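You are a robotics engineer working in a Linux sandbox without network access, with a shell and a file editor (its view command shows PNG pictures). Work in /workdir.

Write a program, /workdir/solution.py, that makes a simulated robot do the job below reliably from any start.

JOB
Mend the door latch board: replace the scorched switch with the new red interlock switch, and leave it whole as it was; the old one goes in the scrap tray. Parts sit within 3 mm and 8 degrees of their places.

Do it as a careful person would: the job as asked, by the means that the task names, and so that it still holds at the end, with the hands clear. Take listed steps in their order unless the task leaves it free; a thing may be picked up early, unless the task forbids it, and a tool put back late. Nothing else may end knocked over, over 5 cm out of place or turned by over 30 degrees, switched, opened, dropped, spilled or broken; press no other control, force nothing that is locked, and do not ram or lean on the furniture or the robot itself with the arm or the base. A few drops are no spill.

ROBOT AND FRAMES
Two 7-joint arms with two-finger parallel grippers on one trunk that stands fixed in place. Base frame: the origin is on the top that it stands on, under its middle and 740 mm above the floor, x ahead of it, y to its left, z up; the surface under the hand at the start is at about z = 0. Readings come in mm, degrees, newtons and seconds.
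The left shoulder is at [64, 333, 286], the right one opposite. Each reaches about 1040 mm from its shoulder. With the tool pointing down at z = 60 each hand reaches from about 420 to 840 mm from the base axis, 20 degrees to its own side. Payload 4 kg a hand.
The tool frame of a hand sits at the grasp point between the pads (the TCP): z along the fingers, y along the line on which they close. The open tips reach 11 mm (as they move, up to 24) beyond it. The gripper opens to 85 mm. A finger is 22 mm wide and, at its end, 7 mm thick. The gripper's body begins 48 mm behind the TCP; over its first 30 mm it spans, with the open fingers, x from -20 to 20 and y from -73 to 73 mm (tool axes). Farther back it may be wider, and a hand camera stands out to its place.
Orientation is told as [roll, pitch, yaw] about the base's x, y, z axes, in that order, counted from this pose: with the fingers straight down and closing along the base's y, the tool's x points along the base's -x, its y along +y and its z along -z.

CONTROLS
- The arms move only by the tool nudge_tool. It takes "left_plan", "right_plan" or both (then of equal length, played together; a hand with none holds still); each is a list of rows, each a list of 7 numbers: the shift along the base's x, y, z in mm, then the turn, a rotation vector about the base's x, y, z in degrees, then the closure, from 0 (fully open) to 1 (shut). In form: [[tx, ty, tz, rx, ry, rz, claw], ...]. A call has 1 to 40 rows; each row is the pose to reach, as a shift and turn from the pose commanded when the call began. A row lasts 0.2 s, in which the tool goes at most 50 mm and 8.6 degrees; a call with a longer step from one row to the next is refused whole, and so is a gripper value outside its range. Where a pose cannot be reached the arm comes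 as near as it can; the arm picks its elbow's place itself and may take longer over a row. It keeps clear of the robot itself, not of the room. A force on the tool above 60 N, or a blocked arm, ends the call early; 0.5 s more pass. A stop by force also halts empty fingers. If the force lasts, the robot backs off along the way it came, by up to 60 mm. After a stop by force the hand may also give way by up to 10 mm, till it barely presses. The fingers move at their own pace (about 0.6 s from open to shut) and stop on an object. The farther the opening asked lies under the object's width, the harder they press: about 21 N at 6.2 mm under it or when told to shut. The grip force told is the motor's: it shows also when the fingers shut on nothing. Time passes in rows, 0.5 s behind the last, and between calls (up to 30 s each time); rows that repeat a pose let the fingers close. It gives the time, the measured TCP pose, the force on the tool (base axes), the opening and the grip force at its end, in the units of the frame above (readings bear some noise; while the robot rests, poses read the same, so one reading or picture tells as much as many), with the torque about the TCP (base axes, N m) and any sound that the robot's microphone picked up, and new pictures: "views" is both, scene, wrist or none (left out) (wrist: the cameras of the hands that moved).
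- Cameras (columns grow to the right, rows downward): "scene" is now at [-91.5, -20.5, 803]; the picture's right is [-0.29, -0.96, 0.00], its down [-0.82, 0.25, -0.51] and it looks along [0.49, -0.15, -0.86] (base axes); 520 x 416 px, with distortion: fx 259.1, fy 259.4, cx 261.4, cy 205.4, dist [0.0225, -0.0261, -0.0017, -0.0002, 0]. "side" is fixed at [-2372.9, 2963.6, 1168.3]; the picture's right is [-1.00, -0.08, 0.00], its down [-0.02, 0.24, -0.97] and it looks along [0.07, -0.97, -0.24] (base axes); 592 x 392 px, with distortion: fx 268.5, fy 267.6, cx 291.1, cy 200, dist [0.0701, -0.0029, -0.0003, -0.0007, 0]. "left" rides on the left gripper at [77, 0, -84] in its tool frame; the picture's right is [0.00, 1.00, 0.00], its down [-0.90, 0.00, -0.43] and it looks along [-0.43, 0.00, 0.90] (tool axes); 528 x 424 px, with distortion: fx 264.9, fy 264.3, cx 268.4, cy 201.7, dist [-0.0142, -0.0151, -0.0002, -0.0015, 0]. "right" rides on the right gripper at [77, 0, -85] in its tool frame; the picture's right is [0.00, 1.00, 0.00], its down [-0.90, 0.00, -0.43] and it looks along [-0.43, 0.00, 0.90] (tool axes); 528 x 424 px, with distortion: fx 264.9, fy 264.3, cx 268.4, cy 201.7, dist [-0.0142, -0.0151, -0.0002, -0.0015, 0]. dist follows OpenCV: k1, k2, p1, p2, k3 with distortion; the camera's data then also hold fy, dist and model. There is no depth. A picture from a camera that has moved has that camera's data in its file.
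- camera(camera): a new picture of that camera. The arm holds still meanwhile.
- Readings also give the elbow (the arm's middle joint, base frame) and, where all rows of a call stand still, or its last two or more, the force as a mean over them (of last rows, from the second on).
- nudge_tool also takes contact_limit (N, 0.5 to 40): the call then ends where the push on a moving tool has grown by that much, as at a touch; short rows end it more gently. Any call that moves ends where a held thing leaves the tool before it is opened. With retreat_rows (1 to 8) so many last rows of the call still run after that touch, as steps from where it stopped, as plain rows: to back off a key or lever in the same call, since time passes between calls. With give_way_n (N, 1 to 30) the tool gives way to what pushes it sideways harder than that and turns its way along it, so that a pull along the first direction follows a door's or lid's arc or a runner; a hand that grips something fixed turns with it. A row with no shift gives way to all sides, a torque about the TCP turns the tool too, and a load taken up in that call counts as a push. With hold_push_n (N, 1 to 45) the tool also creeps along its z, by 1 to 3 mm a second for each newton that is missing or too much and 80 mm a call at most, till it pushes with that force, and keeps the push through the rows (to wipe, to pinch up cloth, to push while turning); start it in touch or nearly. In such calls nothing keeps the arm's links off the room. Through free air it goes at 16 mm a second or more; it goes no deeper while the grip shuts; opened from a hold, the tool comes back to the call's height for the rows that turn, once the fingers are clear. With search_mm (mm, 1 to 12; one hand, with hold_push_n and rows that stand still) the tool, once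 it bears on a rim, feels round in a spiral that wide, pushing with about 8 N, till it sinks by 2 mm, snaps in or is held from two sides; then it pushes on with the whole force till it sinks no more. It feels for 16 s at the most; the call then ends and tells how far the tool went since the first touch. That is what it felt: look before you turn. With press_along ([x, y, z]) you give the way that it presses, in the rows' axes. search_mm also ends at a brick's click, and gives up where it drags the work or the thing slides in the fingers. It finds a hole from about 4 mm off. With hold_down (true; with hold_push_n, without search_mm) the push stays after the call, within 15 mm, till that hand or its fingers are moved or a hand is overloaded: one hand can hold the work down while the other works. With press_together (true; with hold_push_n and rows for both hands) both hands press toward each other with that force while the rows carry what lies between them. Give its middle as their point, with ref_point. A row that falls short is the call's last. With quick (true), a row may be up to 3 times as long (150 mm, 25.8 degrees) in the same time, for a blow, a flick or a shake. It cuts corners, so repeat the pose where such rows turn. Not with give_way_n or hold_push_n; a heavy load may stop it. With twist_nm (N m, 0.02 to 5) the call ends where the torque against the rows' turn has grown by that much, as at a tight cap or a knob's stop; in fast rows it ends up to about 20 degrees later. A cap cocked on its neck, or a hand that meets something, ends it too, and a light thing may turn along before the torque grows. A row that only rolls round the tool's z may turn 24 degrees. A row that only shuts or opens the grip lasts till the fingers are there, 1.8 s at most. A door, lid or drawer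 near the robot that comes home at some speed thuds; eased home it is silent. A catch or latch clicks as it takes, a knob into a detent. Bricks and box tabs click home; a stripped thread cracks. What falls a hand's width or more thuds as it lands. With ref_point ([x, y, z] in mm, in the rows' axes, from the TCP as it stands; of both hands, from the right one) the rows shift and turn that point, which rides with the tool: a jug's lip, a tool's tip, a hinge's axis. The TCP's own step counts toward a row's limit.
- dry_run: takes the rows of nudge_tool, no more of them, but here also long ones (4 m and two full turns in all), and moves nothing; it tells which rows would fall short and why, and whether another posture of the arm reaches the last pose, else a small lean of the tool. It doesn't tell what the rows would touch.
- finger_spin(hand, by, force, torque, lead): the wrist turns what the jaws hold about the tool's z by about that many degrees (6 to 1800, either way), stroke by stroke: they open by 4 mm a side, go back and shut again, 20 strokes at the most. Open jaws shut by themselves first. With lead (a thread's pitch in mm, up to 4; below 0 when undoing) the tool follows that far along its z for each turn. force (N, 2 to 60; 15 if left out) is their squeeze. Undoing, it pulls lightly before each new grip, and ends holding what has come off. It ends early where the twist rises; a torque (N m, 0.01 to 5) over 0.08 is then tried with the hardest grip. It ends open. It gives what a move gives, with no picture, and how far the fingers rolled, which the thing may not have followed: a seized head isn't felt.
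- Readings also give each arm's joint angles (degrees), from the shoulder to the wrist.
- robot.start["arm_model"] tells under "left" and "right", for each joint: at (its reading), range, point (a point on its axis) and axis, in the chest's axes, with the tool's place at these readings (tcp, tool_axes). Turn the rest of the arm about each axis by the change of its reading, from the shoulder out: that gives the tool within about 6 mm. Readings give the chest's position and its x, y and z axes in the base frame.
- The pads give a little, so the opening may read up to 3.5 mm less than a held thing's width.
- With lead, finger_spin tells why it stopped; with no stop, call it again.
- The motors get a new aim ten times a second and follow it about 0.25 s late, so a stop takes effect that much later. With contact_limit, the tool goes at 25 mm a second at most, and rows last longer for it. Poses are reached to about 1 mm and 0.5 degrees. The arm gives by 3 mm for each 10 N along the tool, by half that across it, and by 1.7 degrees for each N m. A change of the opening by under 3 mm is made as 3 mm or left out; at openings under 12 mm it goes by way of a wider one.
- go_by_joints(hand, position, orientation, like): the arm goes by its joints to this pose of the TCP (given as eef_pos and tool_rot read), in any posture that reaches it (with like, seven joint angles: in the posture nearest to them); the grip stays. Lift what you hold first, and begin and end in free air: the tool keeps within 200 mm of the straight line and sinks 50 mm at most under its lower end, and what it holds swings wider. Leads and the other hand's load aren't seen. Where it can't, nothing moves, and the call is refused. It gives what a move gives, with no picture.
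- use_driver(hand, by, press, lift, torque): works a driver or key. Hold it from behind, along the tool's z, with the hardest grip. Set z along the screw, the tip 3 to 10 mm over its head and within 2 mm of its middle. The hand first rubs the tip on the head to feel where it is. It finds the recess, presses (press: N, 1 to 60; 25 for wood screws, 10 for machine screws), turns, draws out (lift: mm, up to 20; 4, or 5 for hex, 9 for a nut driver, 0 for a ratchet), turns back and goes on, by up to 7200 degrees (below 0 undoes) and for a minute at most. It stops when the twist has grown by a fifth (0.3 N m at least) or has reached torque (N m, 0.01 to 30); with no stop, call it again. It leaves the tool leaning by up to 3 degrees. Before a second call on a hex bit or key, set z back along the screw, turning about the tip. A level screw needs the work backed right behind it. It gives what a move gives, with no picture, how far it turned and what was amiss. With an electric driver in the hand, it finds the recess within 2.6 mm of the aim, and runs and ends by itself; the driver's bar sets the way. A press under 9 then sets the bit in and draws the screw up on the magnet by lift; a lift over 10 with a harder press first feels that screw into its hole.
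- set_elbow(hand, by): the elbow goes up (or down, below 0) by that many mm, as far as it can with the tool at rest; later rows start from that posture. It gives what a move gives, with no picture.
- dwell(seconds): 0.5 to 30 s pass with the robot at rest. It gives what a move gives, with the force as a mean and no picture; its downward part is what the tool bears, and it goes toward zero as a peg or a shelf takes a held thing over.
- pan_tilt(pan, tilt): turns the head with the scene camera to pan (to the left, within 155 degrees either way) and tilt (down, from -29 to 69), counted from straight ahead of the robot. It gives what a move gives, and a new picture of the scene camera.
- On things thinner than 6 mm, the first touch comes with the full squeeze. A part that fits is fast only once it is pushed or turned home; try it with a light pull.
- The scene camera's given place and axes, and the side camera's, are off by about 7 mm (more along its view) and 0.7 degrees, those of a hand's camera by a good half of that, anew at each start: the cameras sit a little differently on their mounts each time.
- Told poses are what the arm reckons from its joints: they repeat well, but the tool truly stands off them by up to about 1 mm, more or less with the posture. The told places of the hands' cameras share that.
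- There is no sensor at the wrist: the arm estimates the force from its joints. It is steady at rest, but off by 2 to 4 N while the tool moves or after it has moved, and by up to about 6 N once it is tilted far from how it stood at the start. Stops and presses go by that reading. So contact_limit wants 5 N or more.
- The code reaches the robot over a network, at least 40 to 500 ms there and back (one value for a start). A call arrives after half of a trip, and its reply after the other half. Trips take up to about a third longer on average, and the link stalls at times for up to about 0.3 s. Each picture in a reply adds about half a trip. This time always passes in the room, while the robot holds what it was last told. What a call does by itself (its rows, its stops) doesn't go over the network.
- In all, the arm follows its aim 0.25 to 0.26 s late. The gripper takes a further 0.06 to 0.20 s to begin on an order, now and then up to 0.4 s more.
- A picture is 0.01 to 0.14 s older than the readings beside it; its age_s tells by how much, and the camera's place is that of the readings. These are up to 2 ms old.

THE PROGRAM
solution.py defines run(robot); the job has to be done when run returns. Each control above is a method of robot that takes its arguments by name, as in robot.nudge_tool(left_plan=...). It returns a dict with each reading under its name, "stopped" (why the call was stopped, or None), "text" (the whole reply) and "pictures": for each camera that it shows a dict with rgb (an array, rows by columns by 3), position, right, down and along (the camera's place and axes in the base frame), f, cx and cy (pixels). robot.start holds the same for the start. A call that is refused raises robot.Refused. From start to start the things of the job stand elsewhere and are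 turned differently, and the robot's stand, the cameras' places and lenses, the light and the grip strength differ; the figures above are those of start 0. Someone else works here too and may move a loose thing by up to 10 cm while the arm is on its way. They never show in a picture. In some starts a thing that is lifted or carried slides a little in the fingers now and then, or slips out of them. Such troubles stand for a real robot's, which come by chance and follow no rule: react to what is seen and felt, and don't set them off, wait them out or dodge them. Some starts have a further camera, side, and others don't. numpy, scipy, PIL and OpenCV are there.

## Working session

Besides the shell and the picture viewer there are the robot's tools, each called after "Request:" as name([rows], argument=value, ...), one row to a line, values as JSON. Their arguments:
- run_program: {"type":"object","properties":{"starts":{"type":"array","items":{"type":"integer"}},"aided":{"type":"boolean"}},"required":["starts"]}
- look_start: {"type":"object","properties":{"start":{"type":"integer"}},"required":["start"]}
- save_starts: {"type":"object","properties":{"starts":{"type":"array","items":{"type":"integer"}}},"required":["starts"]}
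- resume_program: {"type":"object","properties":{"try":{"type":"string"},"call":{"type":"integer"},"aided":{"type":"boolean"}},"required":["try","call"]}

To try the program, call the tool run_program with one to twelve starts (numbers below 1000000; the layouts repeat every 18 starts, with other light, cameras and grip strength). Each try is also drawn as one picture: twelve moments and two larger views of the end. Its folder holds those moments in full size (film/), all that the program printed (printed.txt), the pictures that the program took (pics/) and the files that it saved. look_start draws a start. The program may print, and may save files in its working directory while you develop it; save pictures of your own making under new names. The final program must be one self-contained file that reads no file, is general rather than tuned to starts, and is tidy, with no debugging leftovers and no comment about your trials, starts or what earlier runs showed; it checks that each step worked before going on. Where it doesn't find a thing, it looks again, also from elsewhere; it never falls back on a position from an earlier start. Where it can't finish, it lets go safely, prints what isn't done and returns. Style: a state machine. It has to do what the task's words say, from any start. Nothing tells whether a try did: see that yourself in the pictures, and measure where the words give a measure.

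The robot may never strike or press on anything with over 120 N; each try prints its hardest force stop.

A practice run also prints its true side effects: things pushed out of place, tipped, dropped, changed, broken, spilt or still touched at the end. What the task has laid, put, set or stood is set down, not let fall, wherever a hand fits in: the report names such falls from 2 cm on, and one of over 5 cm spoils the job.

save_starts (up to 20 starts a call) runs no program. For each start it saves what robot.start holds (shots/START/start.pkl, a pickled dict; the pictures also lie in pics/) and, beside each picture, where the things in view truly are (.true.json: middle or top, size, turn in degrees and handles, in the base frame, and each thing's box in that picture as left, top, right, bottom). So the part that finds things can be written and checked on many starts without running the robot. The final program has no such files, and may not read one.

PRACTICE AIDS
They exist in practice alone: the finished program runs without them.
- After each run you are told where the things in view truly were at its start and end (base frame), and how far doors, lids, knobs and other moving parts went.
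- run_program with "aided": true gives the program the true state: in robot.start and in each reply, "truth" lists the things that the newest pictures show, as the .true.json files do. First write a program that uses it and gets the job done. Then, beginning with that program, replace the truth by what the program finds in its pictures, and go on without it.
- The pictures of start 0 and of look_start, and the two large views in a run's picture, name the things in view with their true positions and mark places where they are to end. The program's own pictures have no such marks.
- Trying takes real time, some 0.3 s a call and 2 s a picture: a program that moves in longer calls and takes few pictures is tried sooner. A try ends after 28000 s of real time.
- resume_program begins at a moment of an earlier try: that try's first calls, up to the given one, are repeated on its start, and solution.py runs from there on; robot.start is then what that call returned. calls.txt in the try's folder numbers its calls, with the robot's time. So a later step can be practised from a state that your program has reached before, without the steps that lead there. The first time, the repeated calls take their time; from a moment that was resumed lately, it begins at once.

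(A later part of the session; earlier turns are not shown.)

Request:
run_program(starts=[128,129,130,131,132,133,134,135,136,137,138,139])

```text
start 128: the program ran to its end; ended at 311 s after 171 calls; force stops 0; side effects: none; picture: runs/070_start128/film.png
truly, at the start (base frame, mm): latch board middle [251.0, 51.0, 24.0], turned -114.0 degrees; grey monitor switch middle [270.0, 85.0, 24.0], turned -114.0 degrees; red interlock switch middle [216.0, 221.0, 5.0], turned 73.0 degrees; blue sensing switch middle [238.0, 12.0, 24.0], turned -114.0 degrees; keeper bar middle [251.0, 51.0, 34.0], turned -114.0 degrees; retainer cap middle [278.0, 113.0, 47.0], turned -114.0 degrees; retainer cap middle [223.0, -11.0, 47.0], turned -114.0 degrees; scorched switch middle [254.0, 48.0, 24.0], turned -114.0 degrees; scrap top [237.0, -185.0, 4.0], turned -90.0 degrees; leaflet middle [477.0, 53.0, 133.0], turned -81.0 degrees; scrap tray middle [237.0, -185.0, 12.0], turned -90.0 degrees
truly, at the end (base frame, mm): latch board middle [251.0, 51.0, 24.0], turned -114.0 degrees; grey monitor switch middle [270.0, 85.0, 24.0], turned -114.0 degrees; red interlock switch middle [254.0, 48.0, 24.0], turned -114.0 degrees; blue sensing switch middle [238.0, 12.0, 24.0], turned -114.0 degrees; keeper bar middle [251.0, 52.0, 34.0], turned -114.0 degrees; retainer cap middle [278.0, 113.0, 47.0], turned -113.0 degrees; retainer cap middle [223.0, -11.0, 47.0], turned -114.0 degrees; leaflet middle [477.0, 53.0, 133.0], turned -81.0 degrees
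The latch board is mended.

start 129: the program ran to its end; ended at 334 s after 183 calls; force stops 0; side effects: none; picture: runs/070_start129/film.png
truly, at the start (base frame, mm): latch board middle [301.0, -131.0, 24.0], turned -41.0 degrees; grey monitor switch middle [274.0, -103.0, 24.0], turned -41.0 degrees; red interlock switch middle [192.0, -304.0, 5.0], turned -149.0 degrees; blue sensing switch middle [335.0, -155.0, 24.0], turned -41.0 degrees; keeper bar middle [301.0, -131.0, 34.0], turned -41.0 degrees; retainer cap middle [249.0, -87.0, 47.0], turned -41.0 degrees; retainer cap middle [352.0, -176.0, 47.0], turned -41.0 degrees; scorched switch middle [305.0, -129.0, 24.0], turned -41.0 degrees; scrap top [440.0, -317.0, 4.0], turned -45.0 degrees; leaflet middle [490.0, -5.0, 133.0], turned -53.0 degrees; scrap tray middle [440.0, -317.0, 12.0], turned -45.0 degrees
truly, at the end (base frame, mm): latch board middle [301.0, -131.0, 24.0], turned -41.0 degrees; grey monitor switch middle [274.0, -103.0, 24.0], turned -41.0 degrees; red interlock switch middle [305.0, -129.0, 24.0], turned -40.0 degrees; blue sensing switch middle [335.0, -155.0, 24.0], turned -41.0 degrees; keeper bar middle [301.0, -132.0, 34.0], turned -41.0 degrees; retainer cap middle [249.0, -87.0, 47.0], turned -41.0 degrees; retainer cap middle [352.0, -176.0, 47.0], turned -41.0 degrees; scorched switch middle [440.0, -313.0, 9.0], turned 15.0 degrees; scrap top [440.0, -317.0, 4.0], turned -45.0 degrees; leaflet middle [490.0, -5.0, 133.0], turned -53.0 degrees; scrap tray middle [440.0, -317.0, 12.0], turned -45.0 degrees
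The latch board is mended.

start 130: the program ran to its end; ended at 405 s after 195 calls; force stops 0; side effects: none; picture: runs/070_start130/film.png
truly, at the start (base frame, mm): latch board middle [305.0, -338.0, 24.0], turned 7.0 degrees; grey monitor switch middle [266.0, -338.0, 24.0], turned 7.0 degrees; red interlock switch middle [371.0, -205.0, 5.0], turned 54.0 degrees; blue sensing switch middle [346.0, -329.0, 24.0], turned 7.0 degrees; keeper bar middle [305.0, -338.0, 34.0], turned 7.0 degrees; retainer cap middle [237.0, -345.0, 47.0], turned 7.0 degrees; retainer cap middle [373.0, -330.0, 47.0], turned 7.0 degrees; scorched switch middle [306.0, -333.0, 24.0], turned 7.0 degrees; scrap top [511.0, -387.0, 4.0], turned -45.0 degrees; leaflet middle [529.0, -47.0, 133.0], turned -45.0 degrees; scrap tray middle [511.0, -387.0, 12.0], turned -45.0 degrees
truly, at the end (base frame, mm): latch board middle [305.0, -338.0, 24.0], turned 7.0 degrees; grey monitor switch middle [266.0, -338.0, 24.0], turned 7.0 degrees; red interlock switch middle [306.0, -333.0, 24.0], turned 7.0 degrees; blue sensing switch middle [345.0, -329.0, 24.0], turned 7.0 degrees; keeper bar middle [305.0, -338.0, 34.0], turned 7.0 degrees; retainer cap middle [237.0, -345.0, 47.0], turned 6.0 degrees; retainer cap middle [372.0, -330.0, 47.0], turned 6.0 degrees; scorched switch middle [511.0, -387.0, 9.0], turned 15.0 degrees; scrap top [511.0, -387.0, 4.0], turned -45.0 degrees; scrap tray middle [511.0, -387.0, 12.0], turned -45.0 degrees; leaflet middle [529.0, -47.0, 133.0], turned -45.0 degrees
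The latch board is mended.

start 131: the program ran to its end; ended at 291 s after 171 calls; force stops 0; side effects: none; picture: runs/070_start131/film.png
truly, at the start (base frame, mm): latch board middle [217.0, 119.0, 24.0], turned -105.0 degrees; grey monitor switch middle [231.0, 156.0, 24.0], turned -105.0 degrees; red interlock switch middle [241.0, 350.0, 5.0], turned -170.0 degrees; blue sensing switch middle [211.0, 79.0, 24.0], turned -105.0 degrees; keeper bar middle [217.0, 119.0, 34.0], turned -105.0 degrees; retainer cap middle [235.0, 185.0, 47.0], turned -105.0 degrees; retainer cap middle [199.0, 54.0, 47.0], turned -105.0 degrees; scorched switch middle [221.0, 117.0, 24.0], turned -105.0 degrees; scrap top [187.0, -135.0, 4.0], turned -90.0 degrees; leaflet middle [442.0, 168.0, 133.0], turned -78.0 degrees; scrap tray middle [187.0, -135.0, 12.0], turned -90.0 degrees
truly, at the end (base frame, mm): latch board middle [217.0, 119.0, 24.0], turned -105.0 degrees; grey monitor switch middle [231.0, 156.0, 24.0], turned -105.0 degrees; red interlock switch middle [221.0, 117.0, 24.0], turned -105.0 degrees; blue sensing switch middle [211.0, 79.0, 24.0], turned -105.0 degrees; keeper bar middle [217.0, 120.0, 34.0], turned -105.0 degrees; retainer cap middle [235.0, 185.0, 47.0], turned -105.0 degrees; retainer cap middle [199.0, 54.0, 47.0], turned -109.0 degrees; scrap top [187.0, -135.0, 4.0], turned -90.0 degrees; leaflet middle [442.0, 168.0, 133.0], turned -78.0 degrees; scrap tray middle [187.0, -135.0, 12.0], turned -90.0 degrees
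The latch board is mended.

start 132: the program ran to its end; ended at 361 s after 201 calls; force stops 0; side effects: none; picture: runs/070_start132/film.png
truly, at the start (base frame, mm): latch board middle [207.0, 11.0, 24.0], turned -135.0 degrees; grey monitor switch middle [237.0, 36.0, 24.0], turned -135.0 degrees; red interlock switch middle [234.0, 179.0, 5.0], turned -96.0 degrees; keeper bar middle [207.0, 11.0, 34.0], turned -135.0 degrees; retainer cap middle [255.0, 59.0, 47.0], turned -135.0 degrees; retainer cap middle [159.0, -36.0, 47.0], turned -135.0 degrees; scorched switch middle [209.0, 8.0, 24.0], turned -135.0 degrees; scrap top [237.0, -185.0, 4.0], turned -90.0 degrees; leaflet middle [472.0, 10.0, 133.0], turned -75.0 degrees; scrap tray middle [237.0, -185.0, 12.0], turned -90.0 degrees
truly, at the end (base frame, mm): latch board middle [207.0, 11.0, 24.0], turned -135.0 degrees; grey monitor switch middle [237.0, 36.0, 24.0], turned -135.0 degrees; red interlock switch middle [209.0, 8.0, 24.0], turned -135.0 degrees; blue sensing switch middle [181.0, -21.0, 24.0], turned -135.0 degrees; keeper bar middle [207.0, 12.0, 34.0], turned -135.0 degrees; retainer cap middle [255.0, 59.0, 47.0], turned -153.0 degrees; retainer cap middle [159.0, -36.0, 47.0], turned -135.0 degrees; scorched switch middle [241.0, -190.0, 9.0], turned -150.0 degrees; scrap top [237.0, -185.0, 4.0], turned -90.0 degrees; scrap tray middle [237.0, -185.0, 12.0], turned -90.0 degrees; leaflet middle [472.0, 10.0, 133.0], turned -75.0 degrees
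FIT_CAP: the hand is not over the retainer cap
The latch board is mended.

start 133: the program ran to its end; ended at 397 s after 197 calls; force stops 0; side effects: none; picture: runs/070_start133/film.png
truly, at the start (base frame, mm): latch board middle [365.0, -272.0, 24.0], turned -56.0 degrees; grey monitor switch middle [347.0, -237.0, 24.0], turned -56.0 degrees; blue sensing switch middle [392.0, -303.0, 24.0], turned -56.0 degrees; keeper bar middle [365.0, -272.0, 34.0], turned -56.0 degrees; retainer cap middle [327.0, -216.0, 47.0], turned -56.0 degrees; retainer cap middle [404.0, -328.0, 47.0], turned -56.0 degrees; scorched switch middle [369.0, -270.0, 24.0], turned -56.0 degrees; scrap top [511.0, -387.0, 4.0], turned -45.0 degrees; leaflet middle [481.0, -50.0, 133.0], turned -57.0 degrees; scrap tray middle [511.0, -387.0, 12.0], turned -45.0 degrees
truly, at the end (base frame, mm): latch board middle [365.0, -272.0, 24.0], turned -56.0 degrees; grey monitor switch middle [347.0, -237.0, 24.0], turned -56.0 degrees; red interlock switch middle [369.0, -270.0, 24.0], turned -55.0 degrees; blue sensing switch middle [392.0, -303.0, 24.0], turned -56.0 degrees; keeper bar middle [365.0, -272.0, 34.0], turned -56.0 degrees; retainer cap middle [327.0, -216.0, 47.0], turned -56.0 degrees; retainer cap middle [404.0, -328.0, 47.0], turned -56.0 degrees; scorched switch middle [519.0, -386.0, 9.0], turned -45.0 degrees; scrap top [511.0, -387.0, 4.0], turned -45.0 degrees; leaflet middle [481.0, -50.0, 133.0], turned -57.0 degrees; scrap tray middle [511.0, -387.0, 12.0], turned -45.0 degrees
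The latch board is mended.

start 134: the program ran to its end; ended at 342 s after 181 calls; force stops 0; side effects: none; picture: runs/070_start134/film.png
truly, at the start (base frame, mm): latch board middle [230.0, -23.0, 24.0], turned -76.0 degrees; grey monitor switch middle [225.0, 16.0, 24.0], turned -76.0 degrees; red interlock switch middle [256.0, 206.0, 5.0], turned 81.0 degrees; blue sensing switch middle [243.0, -62.0, 24.0], turned -76.0 degrees; keeper bar middle [230.0, -23.0, 34.0], turned -76.0 degrees; retainer cap middle [246.0, -89.0, 47.0], turned -76.0 degrees; scorched switch middle [234.0, -23.0, 24.0], turned -76.0 degrees; scrap top [287.0, -235.0, 4.0], turned -90.0 degrees; leaflet middle [523.0, 63.0, 133.0], turned -86.0 degrees; scrap tray middle [287.0, -235.0, 12.0], turned -90.0 degrees
truly, at the end (base frame, mm): latch board middle [230.0, -23.0, 24.0], turned -76.0 degrees; grey monitor switch middle [225.0, 16.0, 24.0], turned -76.0 degrees; red interlock switch middle [234.0, -22.0, 24.0], turned -76.0 degrees; blue sensing switch middle [243.0, -62.0, 24.0], turned -76.0 degrees; keeper bar middle [230.0, -23.0, 34.0], turned -76.0 degrees; retainer cap middle [214.0, 44.0, 47.0], turned -77.0 degrees; retainer cap middle [246.0, -89.0, 47.0], turned -76.0 degrees; scorched switch middle [290.0, -236.0, 9.0], turned -90.0 degrees; scrap top [287.0, -235.0, 4.0], turned -90.0 degrees; scrap tray middle [287.0, -235.0, 12.0], turned -90.0 degrees; leaflet middle [523.0, 63.0, 133.0], turned -86.0 degrees
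FIT_SWITCH: the hand is not over the red interlock switch
The latch board is mended.

start 135: the program ran to its end; ended at 315 s after 183 calls; force stops 0; side effects: none; picture: runs/070_start135/film.png
truly, at the start (base frame, mm): latch board middle [232.0, 191.0, 24.0], turned -52.0 degrees; grey monitor switch middle [212.0, 224.0, 24.0], turned -52.0 degrees; red interlock switch middle [65.0, 176.0, 5.0], turned -77.0 degrees; blue sensing switch middle [260.0, 160.0, 24.0], turned -52.0 degrees; keeper bar middle [232.0, 190.0, 34.0], turned -52.0 degrees; retainer cap middle [190.0, 244.0, 47.0], turned -52.0 degrees; retainer cap middle [273.0, 137.0, 47.0], turned -52.0 degrees; scorched switch middle [236.0, 192.0, 24.0], turned -52.0 degrees; scrap top [187.0, -35.0, 4.0], turned -90.0 degrees; leaflet middle [491.0, 239.0, 133.0], turned -94.0 degrees; scrap tray middle [187.0, -35.0, 12.0], turned -90.0 degrees
truly, at the end (base frame, mm): latch board middle [232.0, 190.0, 24.0], turned -52.0 degrees; grey monitor switch middle [211.0, 224.0, 24.0], turned -52.0 degrees; red interlock switch middle [236.0, 192.0, 24.0], turned -52.0 degrees; blue sensing switch middle [260.0, 160.0, 24.0], turned -52.0 degrees; keeper bar middle [232.0, 191.0, 34.0], turned -52.0 degrees; retainer cap middle [190.0, 244.0, 47.0], turned -52.0 degrees; retainer cap middle [273.0, 137.0, 47.0], turned -52.0 degrees; scorched switch middle [191.0, -34.0, 9.0], turned -60.0 degrees; scrap top [187.0, -35.0, 4.0], turned -90.0 degrees; leaflet middle [491.0, 239.0, 133.0], turned -94.0 degrees; scrap tray middle [187.0, -35.0, 12.0], turned -90.0 degrees
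FIT_CAP: the hand is not over the retainer cap
The latch board is mended.

start 136: the program ran to its end; ended at 298 s after 172 calls; force stops 0; side effects: none; picture: runs/070_start136/film.png
truly, at the start (base frame, mm): latch board middle [176.0, 13.0, 24.0], turned -56.0 degrees; red interlock switch middle [286.0, 343.0, 5.0], turned 18.0 degrees; keeper bar middle [176.0, 13.0, 34.0], turned -56.0 degrees; retainer cap middle [138.0, 69.0, 47.0], turned -56.0 degrees; retainer cap middle [214.0, -43.0, 47.0], turned -56.0 degrees; scrap top [287.0, -185.0, 4.0], turned -90.0 degrees; leaflet middle [497.0, 194.0, 133.0], turned -105.0 degrees; scrap tray middle [287.0, -185.0, 12.0], turned -90.0 degrees
truly, at the end (base frame, mm): latch board middle [176.0, 13.0, 24.0], turned -56.0 degrees; grey monitor switch middle [158.0, 48.0, 24.0], turned -56.0 degrees; red interlock switch middle [180.0, 14.0, 24.0], turned -56.0 degrees; blue sensing switch middle [202.0, -19.0, 24.0], turned -56.0 degrees; keeper bar middle [176.0, 13.0, 34.0], turned -56.0 degrees; retainer cap middle [138.0, 69.0, 47.0], turned -56.0 degrees; retainer cap middle [214.0, -43.0, 47.0], turned -56.0 degrees; scrap top [287.0, -185.0, 4.0], turned -90.0 degrees; scrap tray middle [287.0, -185.0, 12.0], turned -90.0 degrees; leaflet middle [497.0, 194.0, 133.0], turned -105.0 degrees
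The latch board is mended.

start 137: the program ran to its end; ended at 390 s after 188 calls; force stops 0; side effects: none; picture: runs/070_start137/film.png
truly, at the start (base frame, mm): latch board middle [280.0, 114.0, 24.0], turned -93.0 degrees; grey monitor switch middle [286.0, 152.0, 24.0], turned -93.0 degrees; red interlock switch middle [176.0, -156.0, 5.0], turned 117.0 degrees; blue sensing switch middle [283.0, 72.0, 24.0], turned -93.0 degrees; keeper bar middle [280.0, 114.0, 34.0], turned -93.0 degrees; retainer cap middle [284.0, 181.0, 47.0], turned -93.0 degrees; retainer cap middle [277.0, 46.0, 47.0], turned -93.0 degrees; scorched switch middle [285.0, 112.0, 24.0], turned -93.0 degrees; scrap top [287.0, -235.0, 4.0], turned -90.0 degrees; leaflet middle [571.0, -21.0, 133.0], turned -93.0 degrees; scrap tray middle [287.0, -235.0, 12.0], turned -90.0 degrees
truly, at the end (base frame, mm): latch board middle [280.0, 113.0, 24.0], turned -93.0 degrees; grey monitor switch middle [287.0, 152.0, 24.0], turned -93.0 degrees; red interlock switch middle [285.0, 112.0, 24.0], turned -93.0 degrees; blue sensing switch middle [283.0, 72.0, 24.0], turned -93.0 degrees; keeper bar middle [280.0, 113.0, 34.0], turned -93.0 degrees; retainer cap middle [284.0, 181.0, 47.0], turned -94.0 degrees; retainer cap middle [277.0, 46.0, 47.0], turned -92.0 degrees; scorched switch middle [289.0, -237.0, 9.0], turned -90.0 degrees; scrap top [287.0, -235.0, 4.0], turned -90.0 degrees; leaflet middle [571.0, -21.0, 133.0], turned -93.0 degrees; scrap tray middle [287.0, -235.0, 12.0], turned -90.0 degrees
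The latch board is mended.

start 138: the program ran to its end; ended at 305 s after 170 calls; force stops 0; side effects: none; picture: runs/070_start138/film.png
truly, at the start (base frame, mm): latch board middle [185.0, 98.0, 24.0], turned -131.0 degrees; leaflet middle [497.0, 130.0, 133.0], turned -87.0 degrees
truly, at the end (base frame, mm): latch board middle [185.0, 98.0, 24.0], turned -131.0 degrees; grey monitor switch middle [214.0, 124.0, 24.0], turned -131.0 degrees; red interlock switch middle [188.0, 95.0, 24.0], turned -131.0 degrees; blue sensing switch middle [161.0, 64.0, 24.0], turned -131.0 degrees; keeper bar middle [185.0, 99.0, 34.0], turned -131.0 degrees; retainer cap middle [230.0, 149.0, 47.0], turned -133.0 degrees; retainer cap middle [140.0, 47.0, 47.0], turned -131.0 degrees; leaflet middle [497.0, 130.0, 133.0], turned -87.0 degrees; scrap tray middle [237.0, -185.0, 12.0], turned -90.0 degrees
The latch board is mended.

start 139: the program ran to its end; ended at 311 s after 171 calls; force stops 0; side effects: none; picture: runs/070_start139/film.png
truly, at the start (base frame, mm): latch board middle [28.0, 164.0, 24.0], turned -49.0 degrees; grey monitor switch middle [6.0, 196.0, 24.0], turned -49.0 degrees; red interlock switch middle [187.0, 351.0, 5.0], turned -26.0 degrees; keeper bar middle [28.0, 164.0, 34.0], turned -49.0 degrees; retainer cap middle [-17.0, 215.0, 47.0], turned -49.0 degrees; retainer cap middle [72.0, 112.0, 47.0], turned -49.0 degrees; scorched switch middle [32.0, 166.0, 24.0], turned -49.0 degrees; scrap top [238.0, 36.0, 4.0], turned -23.0 degrees; leaflet middle [487.0, 220.0, 133.0], turned -97.0 degrees; scrap tray middle [238.0, 36.0, 12.0], turned -23.0 degrees
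truly, at the end (base frame, mm): latch board middle [28.0, 164.0, 24.0], turned -49.0 degrees; grey monitor switch middle [6.0, 196.0, 24.0], turned -49.0 degrees; red interlock switch middle [32.0, 166.0, 24.0], turned -49.0 degrees; blue sensing switch middle [58.0, 135.0, 24.0], turned -49.0 degrees; keeper bar middle [28.0, 164.0, 34.0], turned -49.0 degrees; retainer cap middle [-17.0, 215.0, 47.0], turned -48.0 degrees; retainer cap middle [72.0, 112.0, 47.0], turned -49.0 degrees; scorched switch middle [245.0, 39.0, 9.0], turned -53.0 degrees; scrap top [238.0, 36.0, 4.0], turned -23.0 degrees; scrap tray middle [238.0, 36.0, 12.0], turned -23.0 degrees
The latch board is mended.
```

```bash
cd /workdir && cat dev/last.py; python3 dev/last.py runs/070_start128 runs/070_start131 runs/070_start136 runs/070_start138
```

```text
import sys,glob,cv2,numpy as np
rows=[]
for r in sys.argv[1:]:
    fs=sorted(glob.glob(f'{r}/pics/*.png'))[-3:]
    ims=[cv2.resize(cv2.imread(f),(528,424)) for f in fs]
    row=np.hstack(ims); cv2.putText(row,r,(5,20),cv2.FONT_HERSHEY_SIMPLEX,.6,(255,255,255),2); rows.append(row)
cv2.imwrite('view/last.png',np.vstack(rows))
```

View /workdir/view/last.png

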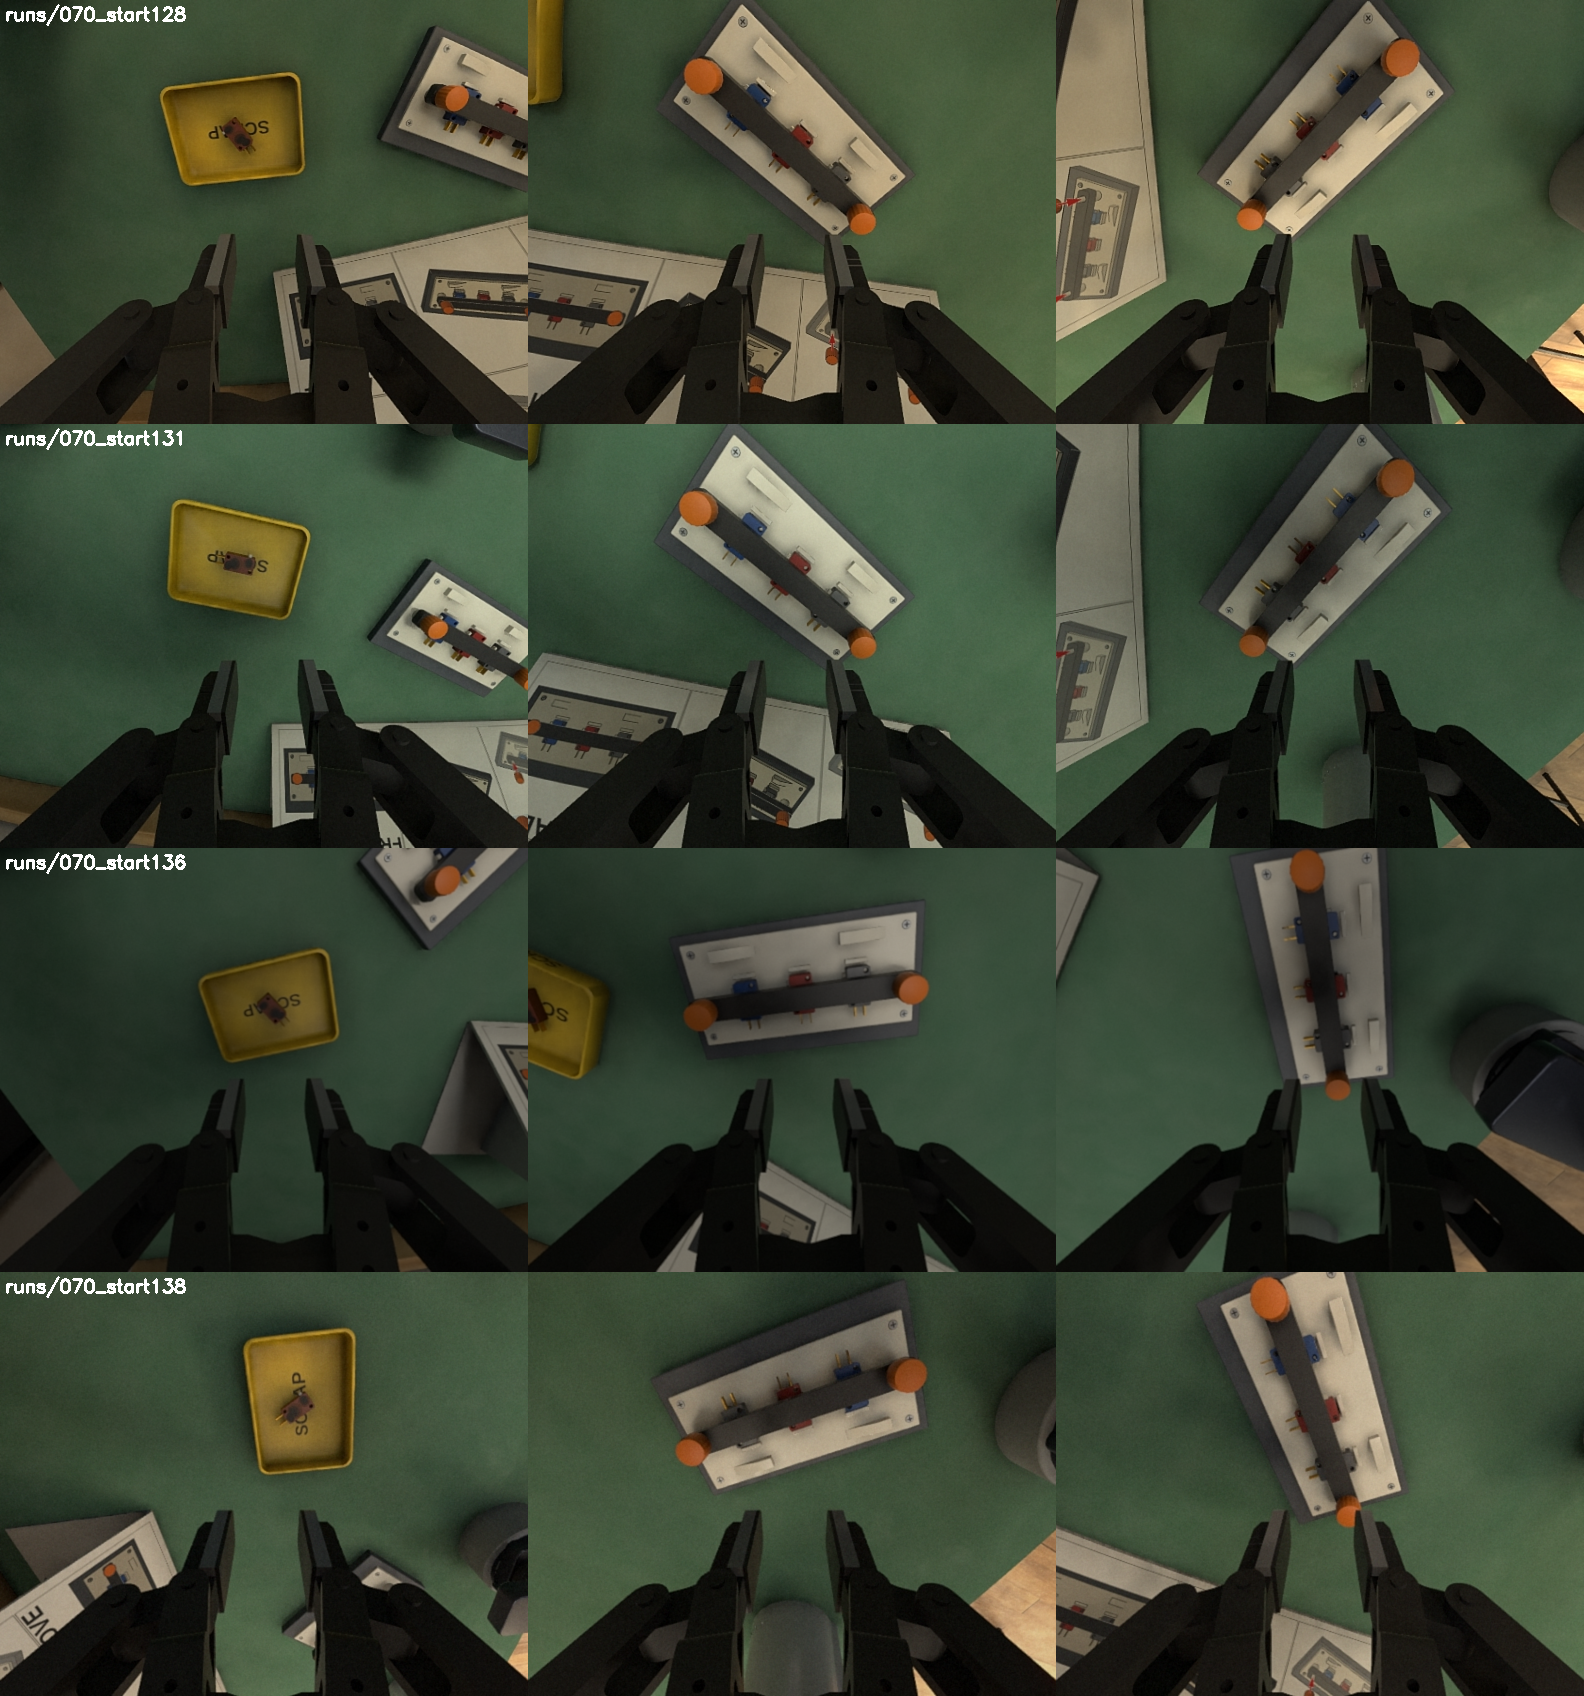

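Request:
run_program(starts=[140,141,142,143,144,145,146,147,148,149,150,151])

```text
start 140: the program ran to its end; ended at 443 s after 197 calls; force stops 0; side effects: none; picture: runs/071_start140/film.png
truly, at the start (base frame, mm): latch board middle [246.0, -21.0, 24.0], turned -92.0 degrees; scrap top [287.0, -235.0, 4.0], turned -90.0 degrees; leaflet middle [470.0, 78.0, 133.0], turned -80.0 degrees; scrap tray middle [287.0, -235.0, 12.0], turned -90.0 degrees
truly, at the end (base frame, mm): latch board middle [246.0, -21.0, 24.0], turned -92.0 degrees; grey monitor switch middle [251.0, 18.0, 24.0], turned -92.0 degrees; red interlock switch middle [250.0, -22.0, 24.0], turned -92.0 degrees; blue sensing switch middle [249.0, -62.0, 24.0], turned -92.0 degrees; keeper bar middle [246.0, -21.0, 34.0], turned -92.0 degrees; retainer cap middle [248.0, 47.0, 47.0], turned -94.0 degrees; retainer cap middle [243.0, -89.0, 47.0], turned -92.0 degrees; scorched switch middle [290.0, -237.0, 9.0], turned -90.0 degrees; scrap top [287.0, -235.0, 4.0], turned -90.0 degrees; leaflet middle [470.0, 78.0, 133.0], turned -80.0 degrees; scrap tray middle [287.0, -235.0, 12.0], turned -90.0 degrees
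FIT_SWITCH: the hand is not over the red interlock switch
The latch board is mended.

start 141: the program ran to its end; ended at 404 s after 170 calls; force stops 0; side effects: none; picture: runs/071_start141/film.png
truly, at the start (base frame, mm): latch board middle [227.0, -3.0, 24.0], turned -83.0 degrees; leaflet middle [486.0, -3.0, 133.0], turned -89.0 degrees
truly, at the end (base frame, mm): latch board middle [227.0, -3.0, 24.0], turned -84.0 degrees; grey monitor switch middle [227.0, 36.0, 24.0], turned -84.0 degrees; red interlock switch middle [232.0, -3.0, 24.0], turned -83.0 degrees; blue sensing switch middle [236.0, -43.0, 24.0], turned -84.0 degrees; keeper bar middle [227.0, -2.0, 34.0], turned -83.0 degrees; retainer cap middle [220.0, 65.0, 47.0], turned -83.0 degrees; retainer cap middle [235.0, -70.0, 47.0], turned -87.0 degrees; scrap tray middle [237.0, -185.0, 12.0], turned -90.0 degrees; leaflet middle [486.0, -3.0, 133.0], turned -89.0 degrees
The latch board is mended.

start 142: the program ran to its end; ended at 338 s after 185 calls; force stops 0; side effects: none; picture: runs/071_start142/film.png
truly, at the start (base frame, mm): latch board middle [222.0, 47.0, 24.0], turned -16.0 degrees; red interlock switch middle [218.0, 264.0, 5.0], turned 154.0 degrees; blue sensing switch middle [263.0, 39.0, 24.0], turned -16.0 degrees; keeper bar middle [222.0, 47.0, 34.0], turned -16.0 degrees; retainer cap middle [288.0, 28.0, 47.0], turned -16.0 degrees; scrap top [237.0, -185.0, 4.0], turned -90.0 degrees; leaflet middle [475.0, 138.0, 133.0], turned -79.0 degrees; scrap tray middle [237.0, -185.0, 12.0], turned -90.0 degrees
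truly, at the end (base frame, mm): latch board middle [222.0, 46.0, 24.0], turned -16.0 degrees; grey monitor switch middle [186.0, 61.0, 24.0], turned -16.0 degrees; red interlock switch middle [224.0, 50.0, 24.0], turned -16.0 degrees; blue sensing switch middle [263.0, 39.0, 24.0], turned -16.0 degrees; keeper bar middle [222.0, 47.0, 34.0], turned -16.0 degrees; retainer cap middle [157.0, 65.0, 47.0], turned -16.0 degrees; retainer cap middle [287.0, 28.0, 47.0], turned -15.0 degrees; scorched switch middle [243.0, -178.0, 9.0], turned -30.0 degrees; scrap top [237.0, -185.0, 4.0], turned -90.0 degrees; leaflet middle [475.0, 138.0, 133.0], turned -79.0 degrees; scrap tray middle [237.0, -185.0, 12.0], turned -90.0 degrees
REMOVE_BAR: the keeper bar slipped out of the fingers
The latch board is mended.

start 143: the program ran to its end; ended at 361 s after 170 calls; force stops 0; side effects: none; picture: runs/071_start143/film.png
truly, at the start (base frame, mm): latch board middle [219.0, 16.0, 24.0], turned -68.0 degrees; grey monitor switch middle [209.0, 53.0, 24.0], turned -68.0 degrees; red interlock switch middle [248.0, 183.0, 5.0], turned 78.0 degrees; blue sensing switch middle [239.0, -21.0, 24.0], turned -68.0 degrees; keeper bar middle [219.0, 16.0, 34.0], turned -68.0 degrees; retainer cap middle [194.0, 79.0, 47.0], turned -68.0 degrees; retainer cap middle [245.0, -47.0, 47.0], turned -68.0 degrees; scorched switch middle [224.0, 16.0, 24.0], turned -68.0 degrees; scrap top [237.0, -185.0, 4.0], turned -90.0 degrees; leaflet middle [516.0, -16.0, 133.0], turned -84.0 degrees; scrap tray middle [237.0, -185.0, 12.0], turned -90.0 degrees
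truly, at the end (base frame, mm): latch board middle [219.0, 16.0, 24.0], turned -68.0 degrees; grey monitor switch middle [209.0, 53.0, 24.0], turned -68.0 degrees; red interlock switch middle [224.0, 16.0, 24.0], turned -68.0 degrees; blue sensing switch middle [239.0, -21.0, 24.0], turned -68.0 degrees; keeper bar middle [219.0, 16.0, 34.0], turned -68.0 degrees; retainer cap middle [194.0, 79.0, 47.0], turned -67.0 degrees; retainer cap middle [245.0, -47.0, 47.0], turned -69.0 degrees; scorched switch middle [242.0, -184.0, 9.0], turned -60.0 degrees; scrap top [237.0, -185.0, 4.0], turned -90.0 degrees; scrap tray middle [237.0, -185.0, 12.0], turned -90.0 degrees; leaflet middle [516.0, -16.0, 133.0], turned -84.0 degrees
The latch board is mended.

start 144: the program ran to its end; ended at 422 s after 193 calls; force stops 0; side effects: none; picture: runs/071_start144/film.png
truly, at the start (base frame, mm): latch board middle [377.0, -217.0, 24.0], turned -24.0 degrees; grey monitor switch middle [344.0, -198.0, 24.0], turned -24.0 degrees; blue sensing switch middle [417.0, -230.0, 24.0], turned -24.0 degrees; keeper bar middle [377.0, -217.0, 34.0], turned -24.0 degrees; retainer cap middle [315.0, -190.0, 47.0], turned -24.0 degrees; retainer cap middle [439.0, -245.0, 47.0], turned -24.0 degrees; scorched switch middle [380.0, -214.0, 24.0], turned -24.0 degrees; scrap top [511.0, -387.0, 4.0], turned -45.0 degrees; leaflet middle [551.0, -71.0, 133.0], turned -40.0 degrees; scrap tray middle [511.0, -387.0, 12.0], turned -45.0 degrees
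truly, at the end (base frame, mm): latch board middle [377.0, -217.0, 24.0], turned -24.0 degrees; grey monitor switch middle [344.0, -198.0, 24.0], turned -24.0 degrees; red interlock switch middle [380.0, -214.0, 24.0], turned -24.0 degrees; blue sensing switch middle [417.0, -230.0, 24.0], turned -24.0 degrees; keeper bar middle [377.0, -218.0, 34.0], turned -24.0 degrees; retainer cap middle [315.0, -190.0, 47.0], turned -25.0 degrees; retainer cap middle [439.0, -245.0, 47.0], turned -24.0 degrees; scorched switch middle [513.0, -383.0, 9.0], turned -15.0 degrees; scrap top [511.0, -387.0, 4.0], turned -45.0 degrees; leaflet middle [551.0, -71.0, 133.0], turned -40.0 degrees; scrap tray middle [511.0, -387.0, 12.0], turned -45.0 degrees
The latch board is mended.

start 145: the program ran to its end; ended at 326 s after 171 calls; force stops 0; side effects: none; picture: runs/071_start145/film.png
truly, at the start (base frame, mm): latch board middle [226.0, 143.0, 24.0], turned -115.0 degrees; grey monitor switch middle [246.0, 176.0, 24.0], turned -115.0 degrees; red interlock switch middle [99.0, 27.0, 5.0], turned 154.0 degrees; blue sensing switch middle [213.0, 104.0, 24.0], turned -115.0 degrees; keeper bar middle [226.0, 143.0, 34.0], turned -115.0 degrees; retainer cap middle [255.0, 205.0, 47.0], turned -115.0 degrees; retainer cap middle [198.0, 81.0, 47.0], turned -115.0 degrees; scorched switch middle [230.0, 140.0, 24.0], turned -115.0 degrees; scrap top [187.0, -135.0, 4.0], turned -90.0 degrees; leaflet middle [428.0, 249.0, 133.0], turned -91.0 degrees; scrap tray middle [187.0, -135.0, 12.0], turned -90.0 degrees
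truly, at the end (base frame, mm): latch board middle [227.0, 143.0, 24.0], turned -114.0 degrees; grey monitor switch middle [246.0, 176.0, 24.0], turned -114.0 degrees; red interlock switch middle [230.0, 140.0, 24.0], turned -115.0 degrees; blue sensing switch middle [213.0, 104.0, 24.0], turned -114.0 degrees; keeper bar middle [227.0, 143.0, 34.0], turned -115.0 degrees; retainer cap middle [255.0, 205.0, 47.0], turned -116.0 degrees; retainer cap middle [198.0, 81.0, 47.0], turned -114.0 degrees; scorched switch middle [187.0, -138.0, 9.0], turned -180.0 degrees; scrap top [187.0, -135.0, 4.0], turned -90.0 degrees; leaflet middle [428.0, 249.0, 133.0], turned -91.0 degrees; scrap tray middle [187.0, -135.0, 12.0], turned -90.0 degrees
The latch board is mended.

start 146: the program ran to its end; ended at 349 s after 192 calls; force stops 0; side effects: none; picture: runs/071_start146/film.png
truly, at the start (base frame, mm): latch board middle [251.0, 51.0, 24.0], turned -114.0 degrees; grey monitor switch middle [270.0, 85.0, 24.0], turned -114.0 degrees; keeper bar middle [251.0, 51.0, 34.0], turned -114.0 degrees; retainer cap middle [278.0, 113.0, 47.0], turned -114.0 degrees; scorched switch middle [254.0, 48.0, 24.0], turned -114.0 degrees; leaflet middle [477.0, 53.0, 133.0], turned -81.0 degrees; scrap tray middle [237.0, -185.0, 12.0], turned -90.0 degrees
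truly, at the end (base frame, mm): latch board middle [251.0, 51.0, 24.0], turned -114.0 degrees; grey monitor switch middle [270.0, 85.0, 24.0], turned -114.0 degrees; red interlock switch middle [254.0, 48.0, 24.0], turned -114.0 degrees; blue sensing switch middle [238.0, 12.0, 24.0], turned -114.0 degrees; keeper bar middle [251.0, 51.0, 34.0], turned -114.0 degrees; retainer cap middle [278.0, 113.0, 47.0], turned -113.0 degrees; retainer cap middle [223.0, -11.0, 47.0], turned -115.0 degrees; scorched switch middle [242.0, -190.0, 9.0], turned -120.0 degrees; scrap top [237.0, -185.0, 4.0], turned -90.0 degrees; leaflet middle [477.0, 53.0, 133.0], turned -81.0 degrees; scrap tray middle [237.0, -185.0, 12.0], turned -90.0 degrees
The latch board is mended.

start 147: the program ran to its end; ended at 328 s after 182 calls; force stops 0; side effects: none; picture: runs/071_start147/film.png
truly, at the start (base frame, mm): latch board middle [301.0, -131.0, 24.0], turned -41.0 degrees; grey monitor switch middle [274.0, -103.0, 24.0], turned -41.0 degrees; red interlock switch middle [192.0, -304.0, 5.0], turned -149.0 degrees; blue sensing switch middle [335.0, -155.0, 24.0], turned -41.0 degrees; keeper bar middle [301.0, -131.0, 34.0], turned -41.0 degrees; retainer cap middle [249.0, -87.0, 47.0], turned -41.0 degrees; retainer cap middle [352.0, -176.0, 47.0], turned -41.0 degrees; scorched switch middle [305.0, -129.0, 24.0], turned -41.0 degrees; scrap top [440.0, -317.0, 4.0], turned -45.0 degrees; leaflet middle [490.0, -5.0, 133.0], turned -53.0 degrees; scrap tray middle [440.0, -317.0, 12.0], turned -45.0 degrees
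truly, at the end (base frame, mm): latch board middle [301.0, -131.0, 24.0], turned -41.0 degrees; grey monitor switch middle [274.0, -103.0, 24.0], turned -41.0 degrees; red interlock switch middle [305.0, -129.0, 24.0], turned -41.0 degrees; blue sensing switch middle [335.0, -155.0, 24.0], turned -41.0 degrees; keeper bar middle [301.0, -131.0, 34.0], turned -41.0 degrees; retainer cap middle [249.0, -87.0, 47.0], turned -41.0 degrees; retainer cap middle [352.0, -176.0, 47.0], turned -41.0 degrees; scorched switch middle [439.0, -313.0, 9.0], turned 15.0 degrees; scrap top [440.0, -317.0, 4.0], turned -45.0 degrees; leaflet middle [490.0, -5.0, 133.0], turned -53.0 degrees; scrap tray middle [440.0, -317.0, 12.0], turned -45.0 degrees
The latch board is mended.

start 148: the program ran to its end; ended at 516 s after 244 calls; force stops 0; side effects: none; picture: runs/071_start148/film.png
truly, at the start (base frame, mm): latch board middle [305.0, -338.0, 24.0], turned 7.0 degrees; grey monitor switch middle [266.0, -338.0, 24.0], turned 7.0 degrees; red interlock switch middle [371.0, -205.0, 5.0], turned 54.0 degrees; blue sensing switch middle [346.0, -329.0, 24.0], turned 7.0 degrees; keeper bar middle [305.0, -338.0, 34.0], turned 7.0 degrees; retainer cap middle [237.0, -345.0, 47.0], turned 7.0 degrees; retainer cap middle [373.0, -330.0, 47.0], turned 7.0 degrees; scorched switch middle [306.0, -333.0, 24.0], turned 7.0 degrees; scrap top [511.0, -387.0, 4.0], turned -45.0 degrees; leaflet middle [529.0, -47.0, 133.0], turned -45.0 degrees; scrap tray middle [511.0, -387.0, 12.0], turned -45.0 degrees
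truly, at the end (base frame, mm): latch board middle [305.0, -338.0, 24.0], turned 7.0 degrees; grey monitor switch middle [266.0, -338.0, 24.0], turned 7.0 degrees; red interlock switch middle [306.0, -334.0, 24.0], turned 7.0 degrees; blue sensing switch middle [346.0, -329.0, 24.0], turned 7.0 degrees; keeper bar middle [306.0, -338.0, 34.0], turned 7.0 degrees; retainer cap middle [237.0, -346.0, 47.0], turned 7.0 degrees; retainer cap middle [373.0, -330.0, 47.0], turned 8.0 degrees; scorched switch middle [511.0, -382.0, 9.0], turned 15.0 degrees; scrap top [511.0, -387.0, 4.0], turned -45.0 degrees; scrap tray middle [511.0, -387.0, 12.0], turned -45.0 degrees; leaflet middle [529.0, -47.0, 133.0], turned -45.0 degrees
FIT_SWITCH: the red interlock switch is not where it was
FIT_SWITCH: the red interlock switch had to be moved first
The latch board is mended.

start 149: the program ran to its end; ended at 301 s after 171 calls; force stops 0; side effects: none; picture: runs/071_start149/film.png
truly, at the start (base frame, mm): latch board middle [217.0, 119.0, 24.0], turned -105.0 degrees; grey monitor switch middle [231.0, 156.0, 24.0], turned -105.0 degrees; red interlock switch middle [241.0, 350.0, 5.0], turned -170.0 degrees; blue sensing switch middle [211.0, 79.0, 24.0], turned -105.0 degrees; keeper bar middle [217.0, 119.0, 34.0], turned -105.0 degrees; retainer cap middle [235.0, 185.0, 47.0], turned -105.0 degrees; retainer cap middle [199.0, 54.0, 47.0], turned -105.0 degrees; scorched switch middle [221.0, 117.0, 24.0], turned -105.0 degrees; scrap top [187.0, -135.0, 4.0], turned -90.0 degrees; leaflet middle [442.0, 168.0, 133.0], turned -78.0 degrees; scrap tray middle [187.0, -135.0, 12.0], turned -90.0 degrees
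truly, at the end (base frame, mm): latch board middle [217.0, 119.0, 24.0], turned -105.0 degrees; grey monitor switch middle [232.0, 156.0, 24.0], turned -105.0 degrees; red interlock switch middle [221.0, 117.0, 24.0], turned -105.0 degrees; blue sensing switch middle [211.0, 79.0, 24.0], turned -105.0 degrees; keeper bar middle [218.0, 120.0, 34.0], turned -105.0 degrees; retainer cap middle [235.0, 185.0, 47.0], turned -104.0 degrees; retainer cap middle [200.0, 54.0, 47.0], turned -105.0 degrees; scorched switch middle [183.0, -138.0, 9.0], turned 151.0 degrees; scrap top [187.0, -135.0, 4.0], turned -90.0 degrees; leaflet middle [442.0, 168.0, 133.0], turned -78.0 degrees; scrap tray middle [187.0, -135.0, 12.0], turned -90.0 degrees
The latch board is mended.

start 150: the program ran to its end; ended at 328 s after 169 calls; force stops 0; side effects: none; picture: runs/071_start150/film.png
truly, at the start (base frame, mm): latch board middle [207.0, 11.0, 24.0], turned -135.0 degrees; grey monitor switch middle [237.0, 36.0, 24.0], turned -135.0 degrees; red interlock switch middle [234.0, 179.0, 5.0], turned -96.0 degrees; blue sensing switch middle [181.0, -21.0, 24.0], turned -135.0 degrees; keeper bar middle [207.0, 11.0, 34.0], turned -135.0 degrees; retainer cap middle [255.0, 59.0, 47.0], turned -135.0 degrees; retainer cap middle [159.0, -36.0, 47.0], turned -135.0 degrees; scorched switch middle [209.0, 8.0, 24.0], turned -135.0 degrees; scrap top [237.0, -185.0, 4.0], turned -90.0 degrees; leaflet middle [472.0, 10.0, 133.0], turned -75.0 degrees; scrap tray middle [237.0, -185.0, 12.0], turned -90.0 degrees
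truly, at the end (base frame, mm): latch board middle [207.0, 11.0, 24.0], turned -135.0 degrees; grey monitor switch middle [237.0, 36.0, 24.0], turned -135.0 degrees; red interlock switch middle [209.0, 8.0, 24.0], turned -135.0 degrees; blue sensing switch middle [181.0, -21.0, 24.0], turned -135.0 degrees; keeper bar middle [207.0, 12.0, 34.0], turned -135.0 degrees; retainer cap middle [255.0, 59.0, 47.0], turned -134.0 degrees; retainer cap middle [159.0, -36.0, 47.0], turned -137.0 degrees; scrap top [237.0, -185.0, 4.0], turned -90.0 degrees; scrap tray middle [237.0, -185.0, 12.0], turned -90.0 degrees; leaflet middle [472.0, 10.0, 133.0], turned -75.0 degrees
The latch board is mended.

start 151: the program ran to its end; ended at 435 s after 194 calls; force stops 0; side effects: none; picture: runs/071_start151/film.png
truly, at the start (base frame, mm): latch board middle [365.0, -272.0, 24.0], turned -56.0 degrees; grey monitor switch middle [347.0, -237.0, 24.0], turned -56.0 degrees; red interlock switch middle [180.0, -230.0, 5.0], turned -8.0 degrees; blue sensing switch middle [392.0, -303.0, 24.0], turned -56.0 degrees; keeper bar middle [365.0, -272.0, 34.0], turned -56.0 degrees; retainer cap middle [327.0, -216.0, 47.0], turned -56.0 degrees; retainer cap middle [404.0, -328.0, 47.0], turned -56.0 degrees; scorched switch middle [369.0, -270.0, 24.0], turned -56.0 degrees; scrap top [511.0, -387.0, 4.0], turned -45.0 degrees; leaflet middle [481.0, -50.0, 133.0], turned -57.0 degrees; scrap tray middle [511.0, -387.0, 12.0], turned -45.0 degrees
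truly, at the end (base frame, mm): latch board middle [365.0, -272.0, 24.0], turned -56.0 degrees; grey monitor switch middle [347.0, -237.0, 24.0], turned -56.0 degrees; red interlock switch middle [369.0, -270.0, 24.0], turned -56.0 degrees; blue sensing switch middle [392.0, -303.0, 24.0], turned -56.0 degrees; keeper bar middle [365.0, -272.0, 34.0], turned -56.0 degrees; retainer cap middle [327.0, -216.0, 47.0], turned -56.0 degrees; retainer cap middle [403.0, -328.0, 47.0], turned -56.0 degrees; scorched switch middle [518.0, -382.0, 9.0], turned -45.0 degrees; scrap top [511.0, -387.0, 4.0], turned -45.0 degrees; leaflet middle [481.0, -50.0, 133.0], turned -57.0 degrees; scrap tray middle [511.0, -387.0, 12.0], turned -45.0 degrees
The latch board is mended.
```

```bash
cd /workdir && cat dev/tile.py; head -5 runs/070_start132/calls.txt; for s in 132 134 135; do echo -- $s; grep -n -i camera runs/070_start$s/calls.txt | awk '{printf "%s ", $1} END{print ""}'; ls runs/070_start$s/pics/*.png | wc -l; done
```

```text
import sys,cv2,numpy as np
r=sys.argv[1]; ims=[]
for n in sys.argv[2:]:
    import glob
    f=glob.glob(f'runs/{r}/pics/{n}_*.png')[0]
    im=cv2.resize(cv2.imread(f),(528,424)); im=np.clip(im*1.5,0,255).astype(np.uint8)
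    cv2.putText(im,n,(5,20),cv2.FONT_HERSHEY_SIMPLEX,.6,(255,255,255),2); ims.append(im)
while len(ims)%3: ims.append(ims[0]*0)
cv2.imwrite('view/t.png',np.vstack([np.hstack(ims[i:i+3]) for i in range(0,len(ims),3)]))
1 1.2 s nudge_tool
2 2.6 s nudge_tool
3 5.4 s nudge_tool
4 9.2 s go_by_joints
5 11.9 s go_by_joints
-- 132
7:7 9:9 11:11 13:13 15:15 17:17 20:20 22:22 25:25 27:27 33:33 38:38 42:42 44:44 50:50 55:55 59:59 61:61 67:67 72:72 75:75 77:77 83:83 88:88 95:95 97:97 99:99 101:101 105:105 107:107 113:113 115:115 120:120 123:123 125:125 131:131 133:133 138:138 141:141 143:143 148:148 150:150 152:152 158:158 160:160 167:167 175:175 177:177 183:183 185:185 192:192 194:194 196:196 200:200 
58
-- 134
7:7 9:9 11:11 13:13 15:15 17:17 20:20 22:22 25:25 27:27 33:33 38:38 41:41 43:43 49:49 54:54 57:57 59:59 65:65 70:70 73:73 75:75 81:81 86:86 90:90 92:92 94:94 99:99 101:101 103:103 109:109 111:111 117:117 120:120 122:122 128:128 130:130 135:135 138:138 140:140 146:146 148:148 153:153 156:156 158:158 164:164 166:166 173:173 175:175 177:177 180:180 
55
-- 135
7:7 9:9 11:11 13:13 16:16 18:18 21:21 23:23 27:27 29:29 35:35 40:40 43:43 45:45 51:51 56:56 60:60 62:62 68:68 73:73 76:76 78:78 84:84 89:89 92:92 94:94 100:100 102:102 107:107 111:111 113:113 119:119 121:121 126:126 129:129 131:131 136:136 138:138 140:140 146:146 148:148 155:155 158:158 160:160 166:166 168:168 175:175 177:177 179:179 182:182 
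54
```

```bash
cd /workdir && ls runs/070_start132/pics | head -5; python3 - <<'EOF'
import glob,cv2,numpy as np
def pic(r,k,label):
    f=sorted(glob.glob(f'runs/{r}/pics/*.png'))[k]
    im=cv2.resize(cv2.imread(f),(396,318)); im=np.clip(im*1.4,0,255).astype(np.uint8)
    cv2.putText(im,f'{r[-3:]} {f.split("/")[-1][:-4]} {label}',(5,18),cv2.FONT_HERSHEY_SIMPLEX,.55,(255,255,255),2); return im
def idx(r,call):
    cams=[int(l.split()[0]) for l in open(f'runs/{r}/calls.txt') if 'camera' in l]
    n=len(glob.glob(f'runs/{r}/pics/*.png'))
    return cams.index(call)+n-len(cams)
rows=[]
for r,calls in (('070_start132',(141,143,148,150)),('070_start134',(92,94,99,101)),('070_start135',(129,131,136,138))):
    rows.append(np.hstack([pic(r,idx(r,c),f'call {c}') for c in calls]))
rows.append(np.hstack([pic(r,k,'end') for r in ('071_start141','071_start150') for k in (-3,-2)]))
cv2.imwrite('view/t.png',np.vstack(rows))
EOF
```

```text
000_left.json
000_left.png
000_right.json
000_right.png
000_scene.json
```

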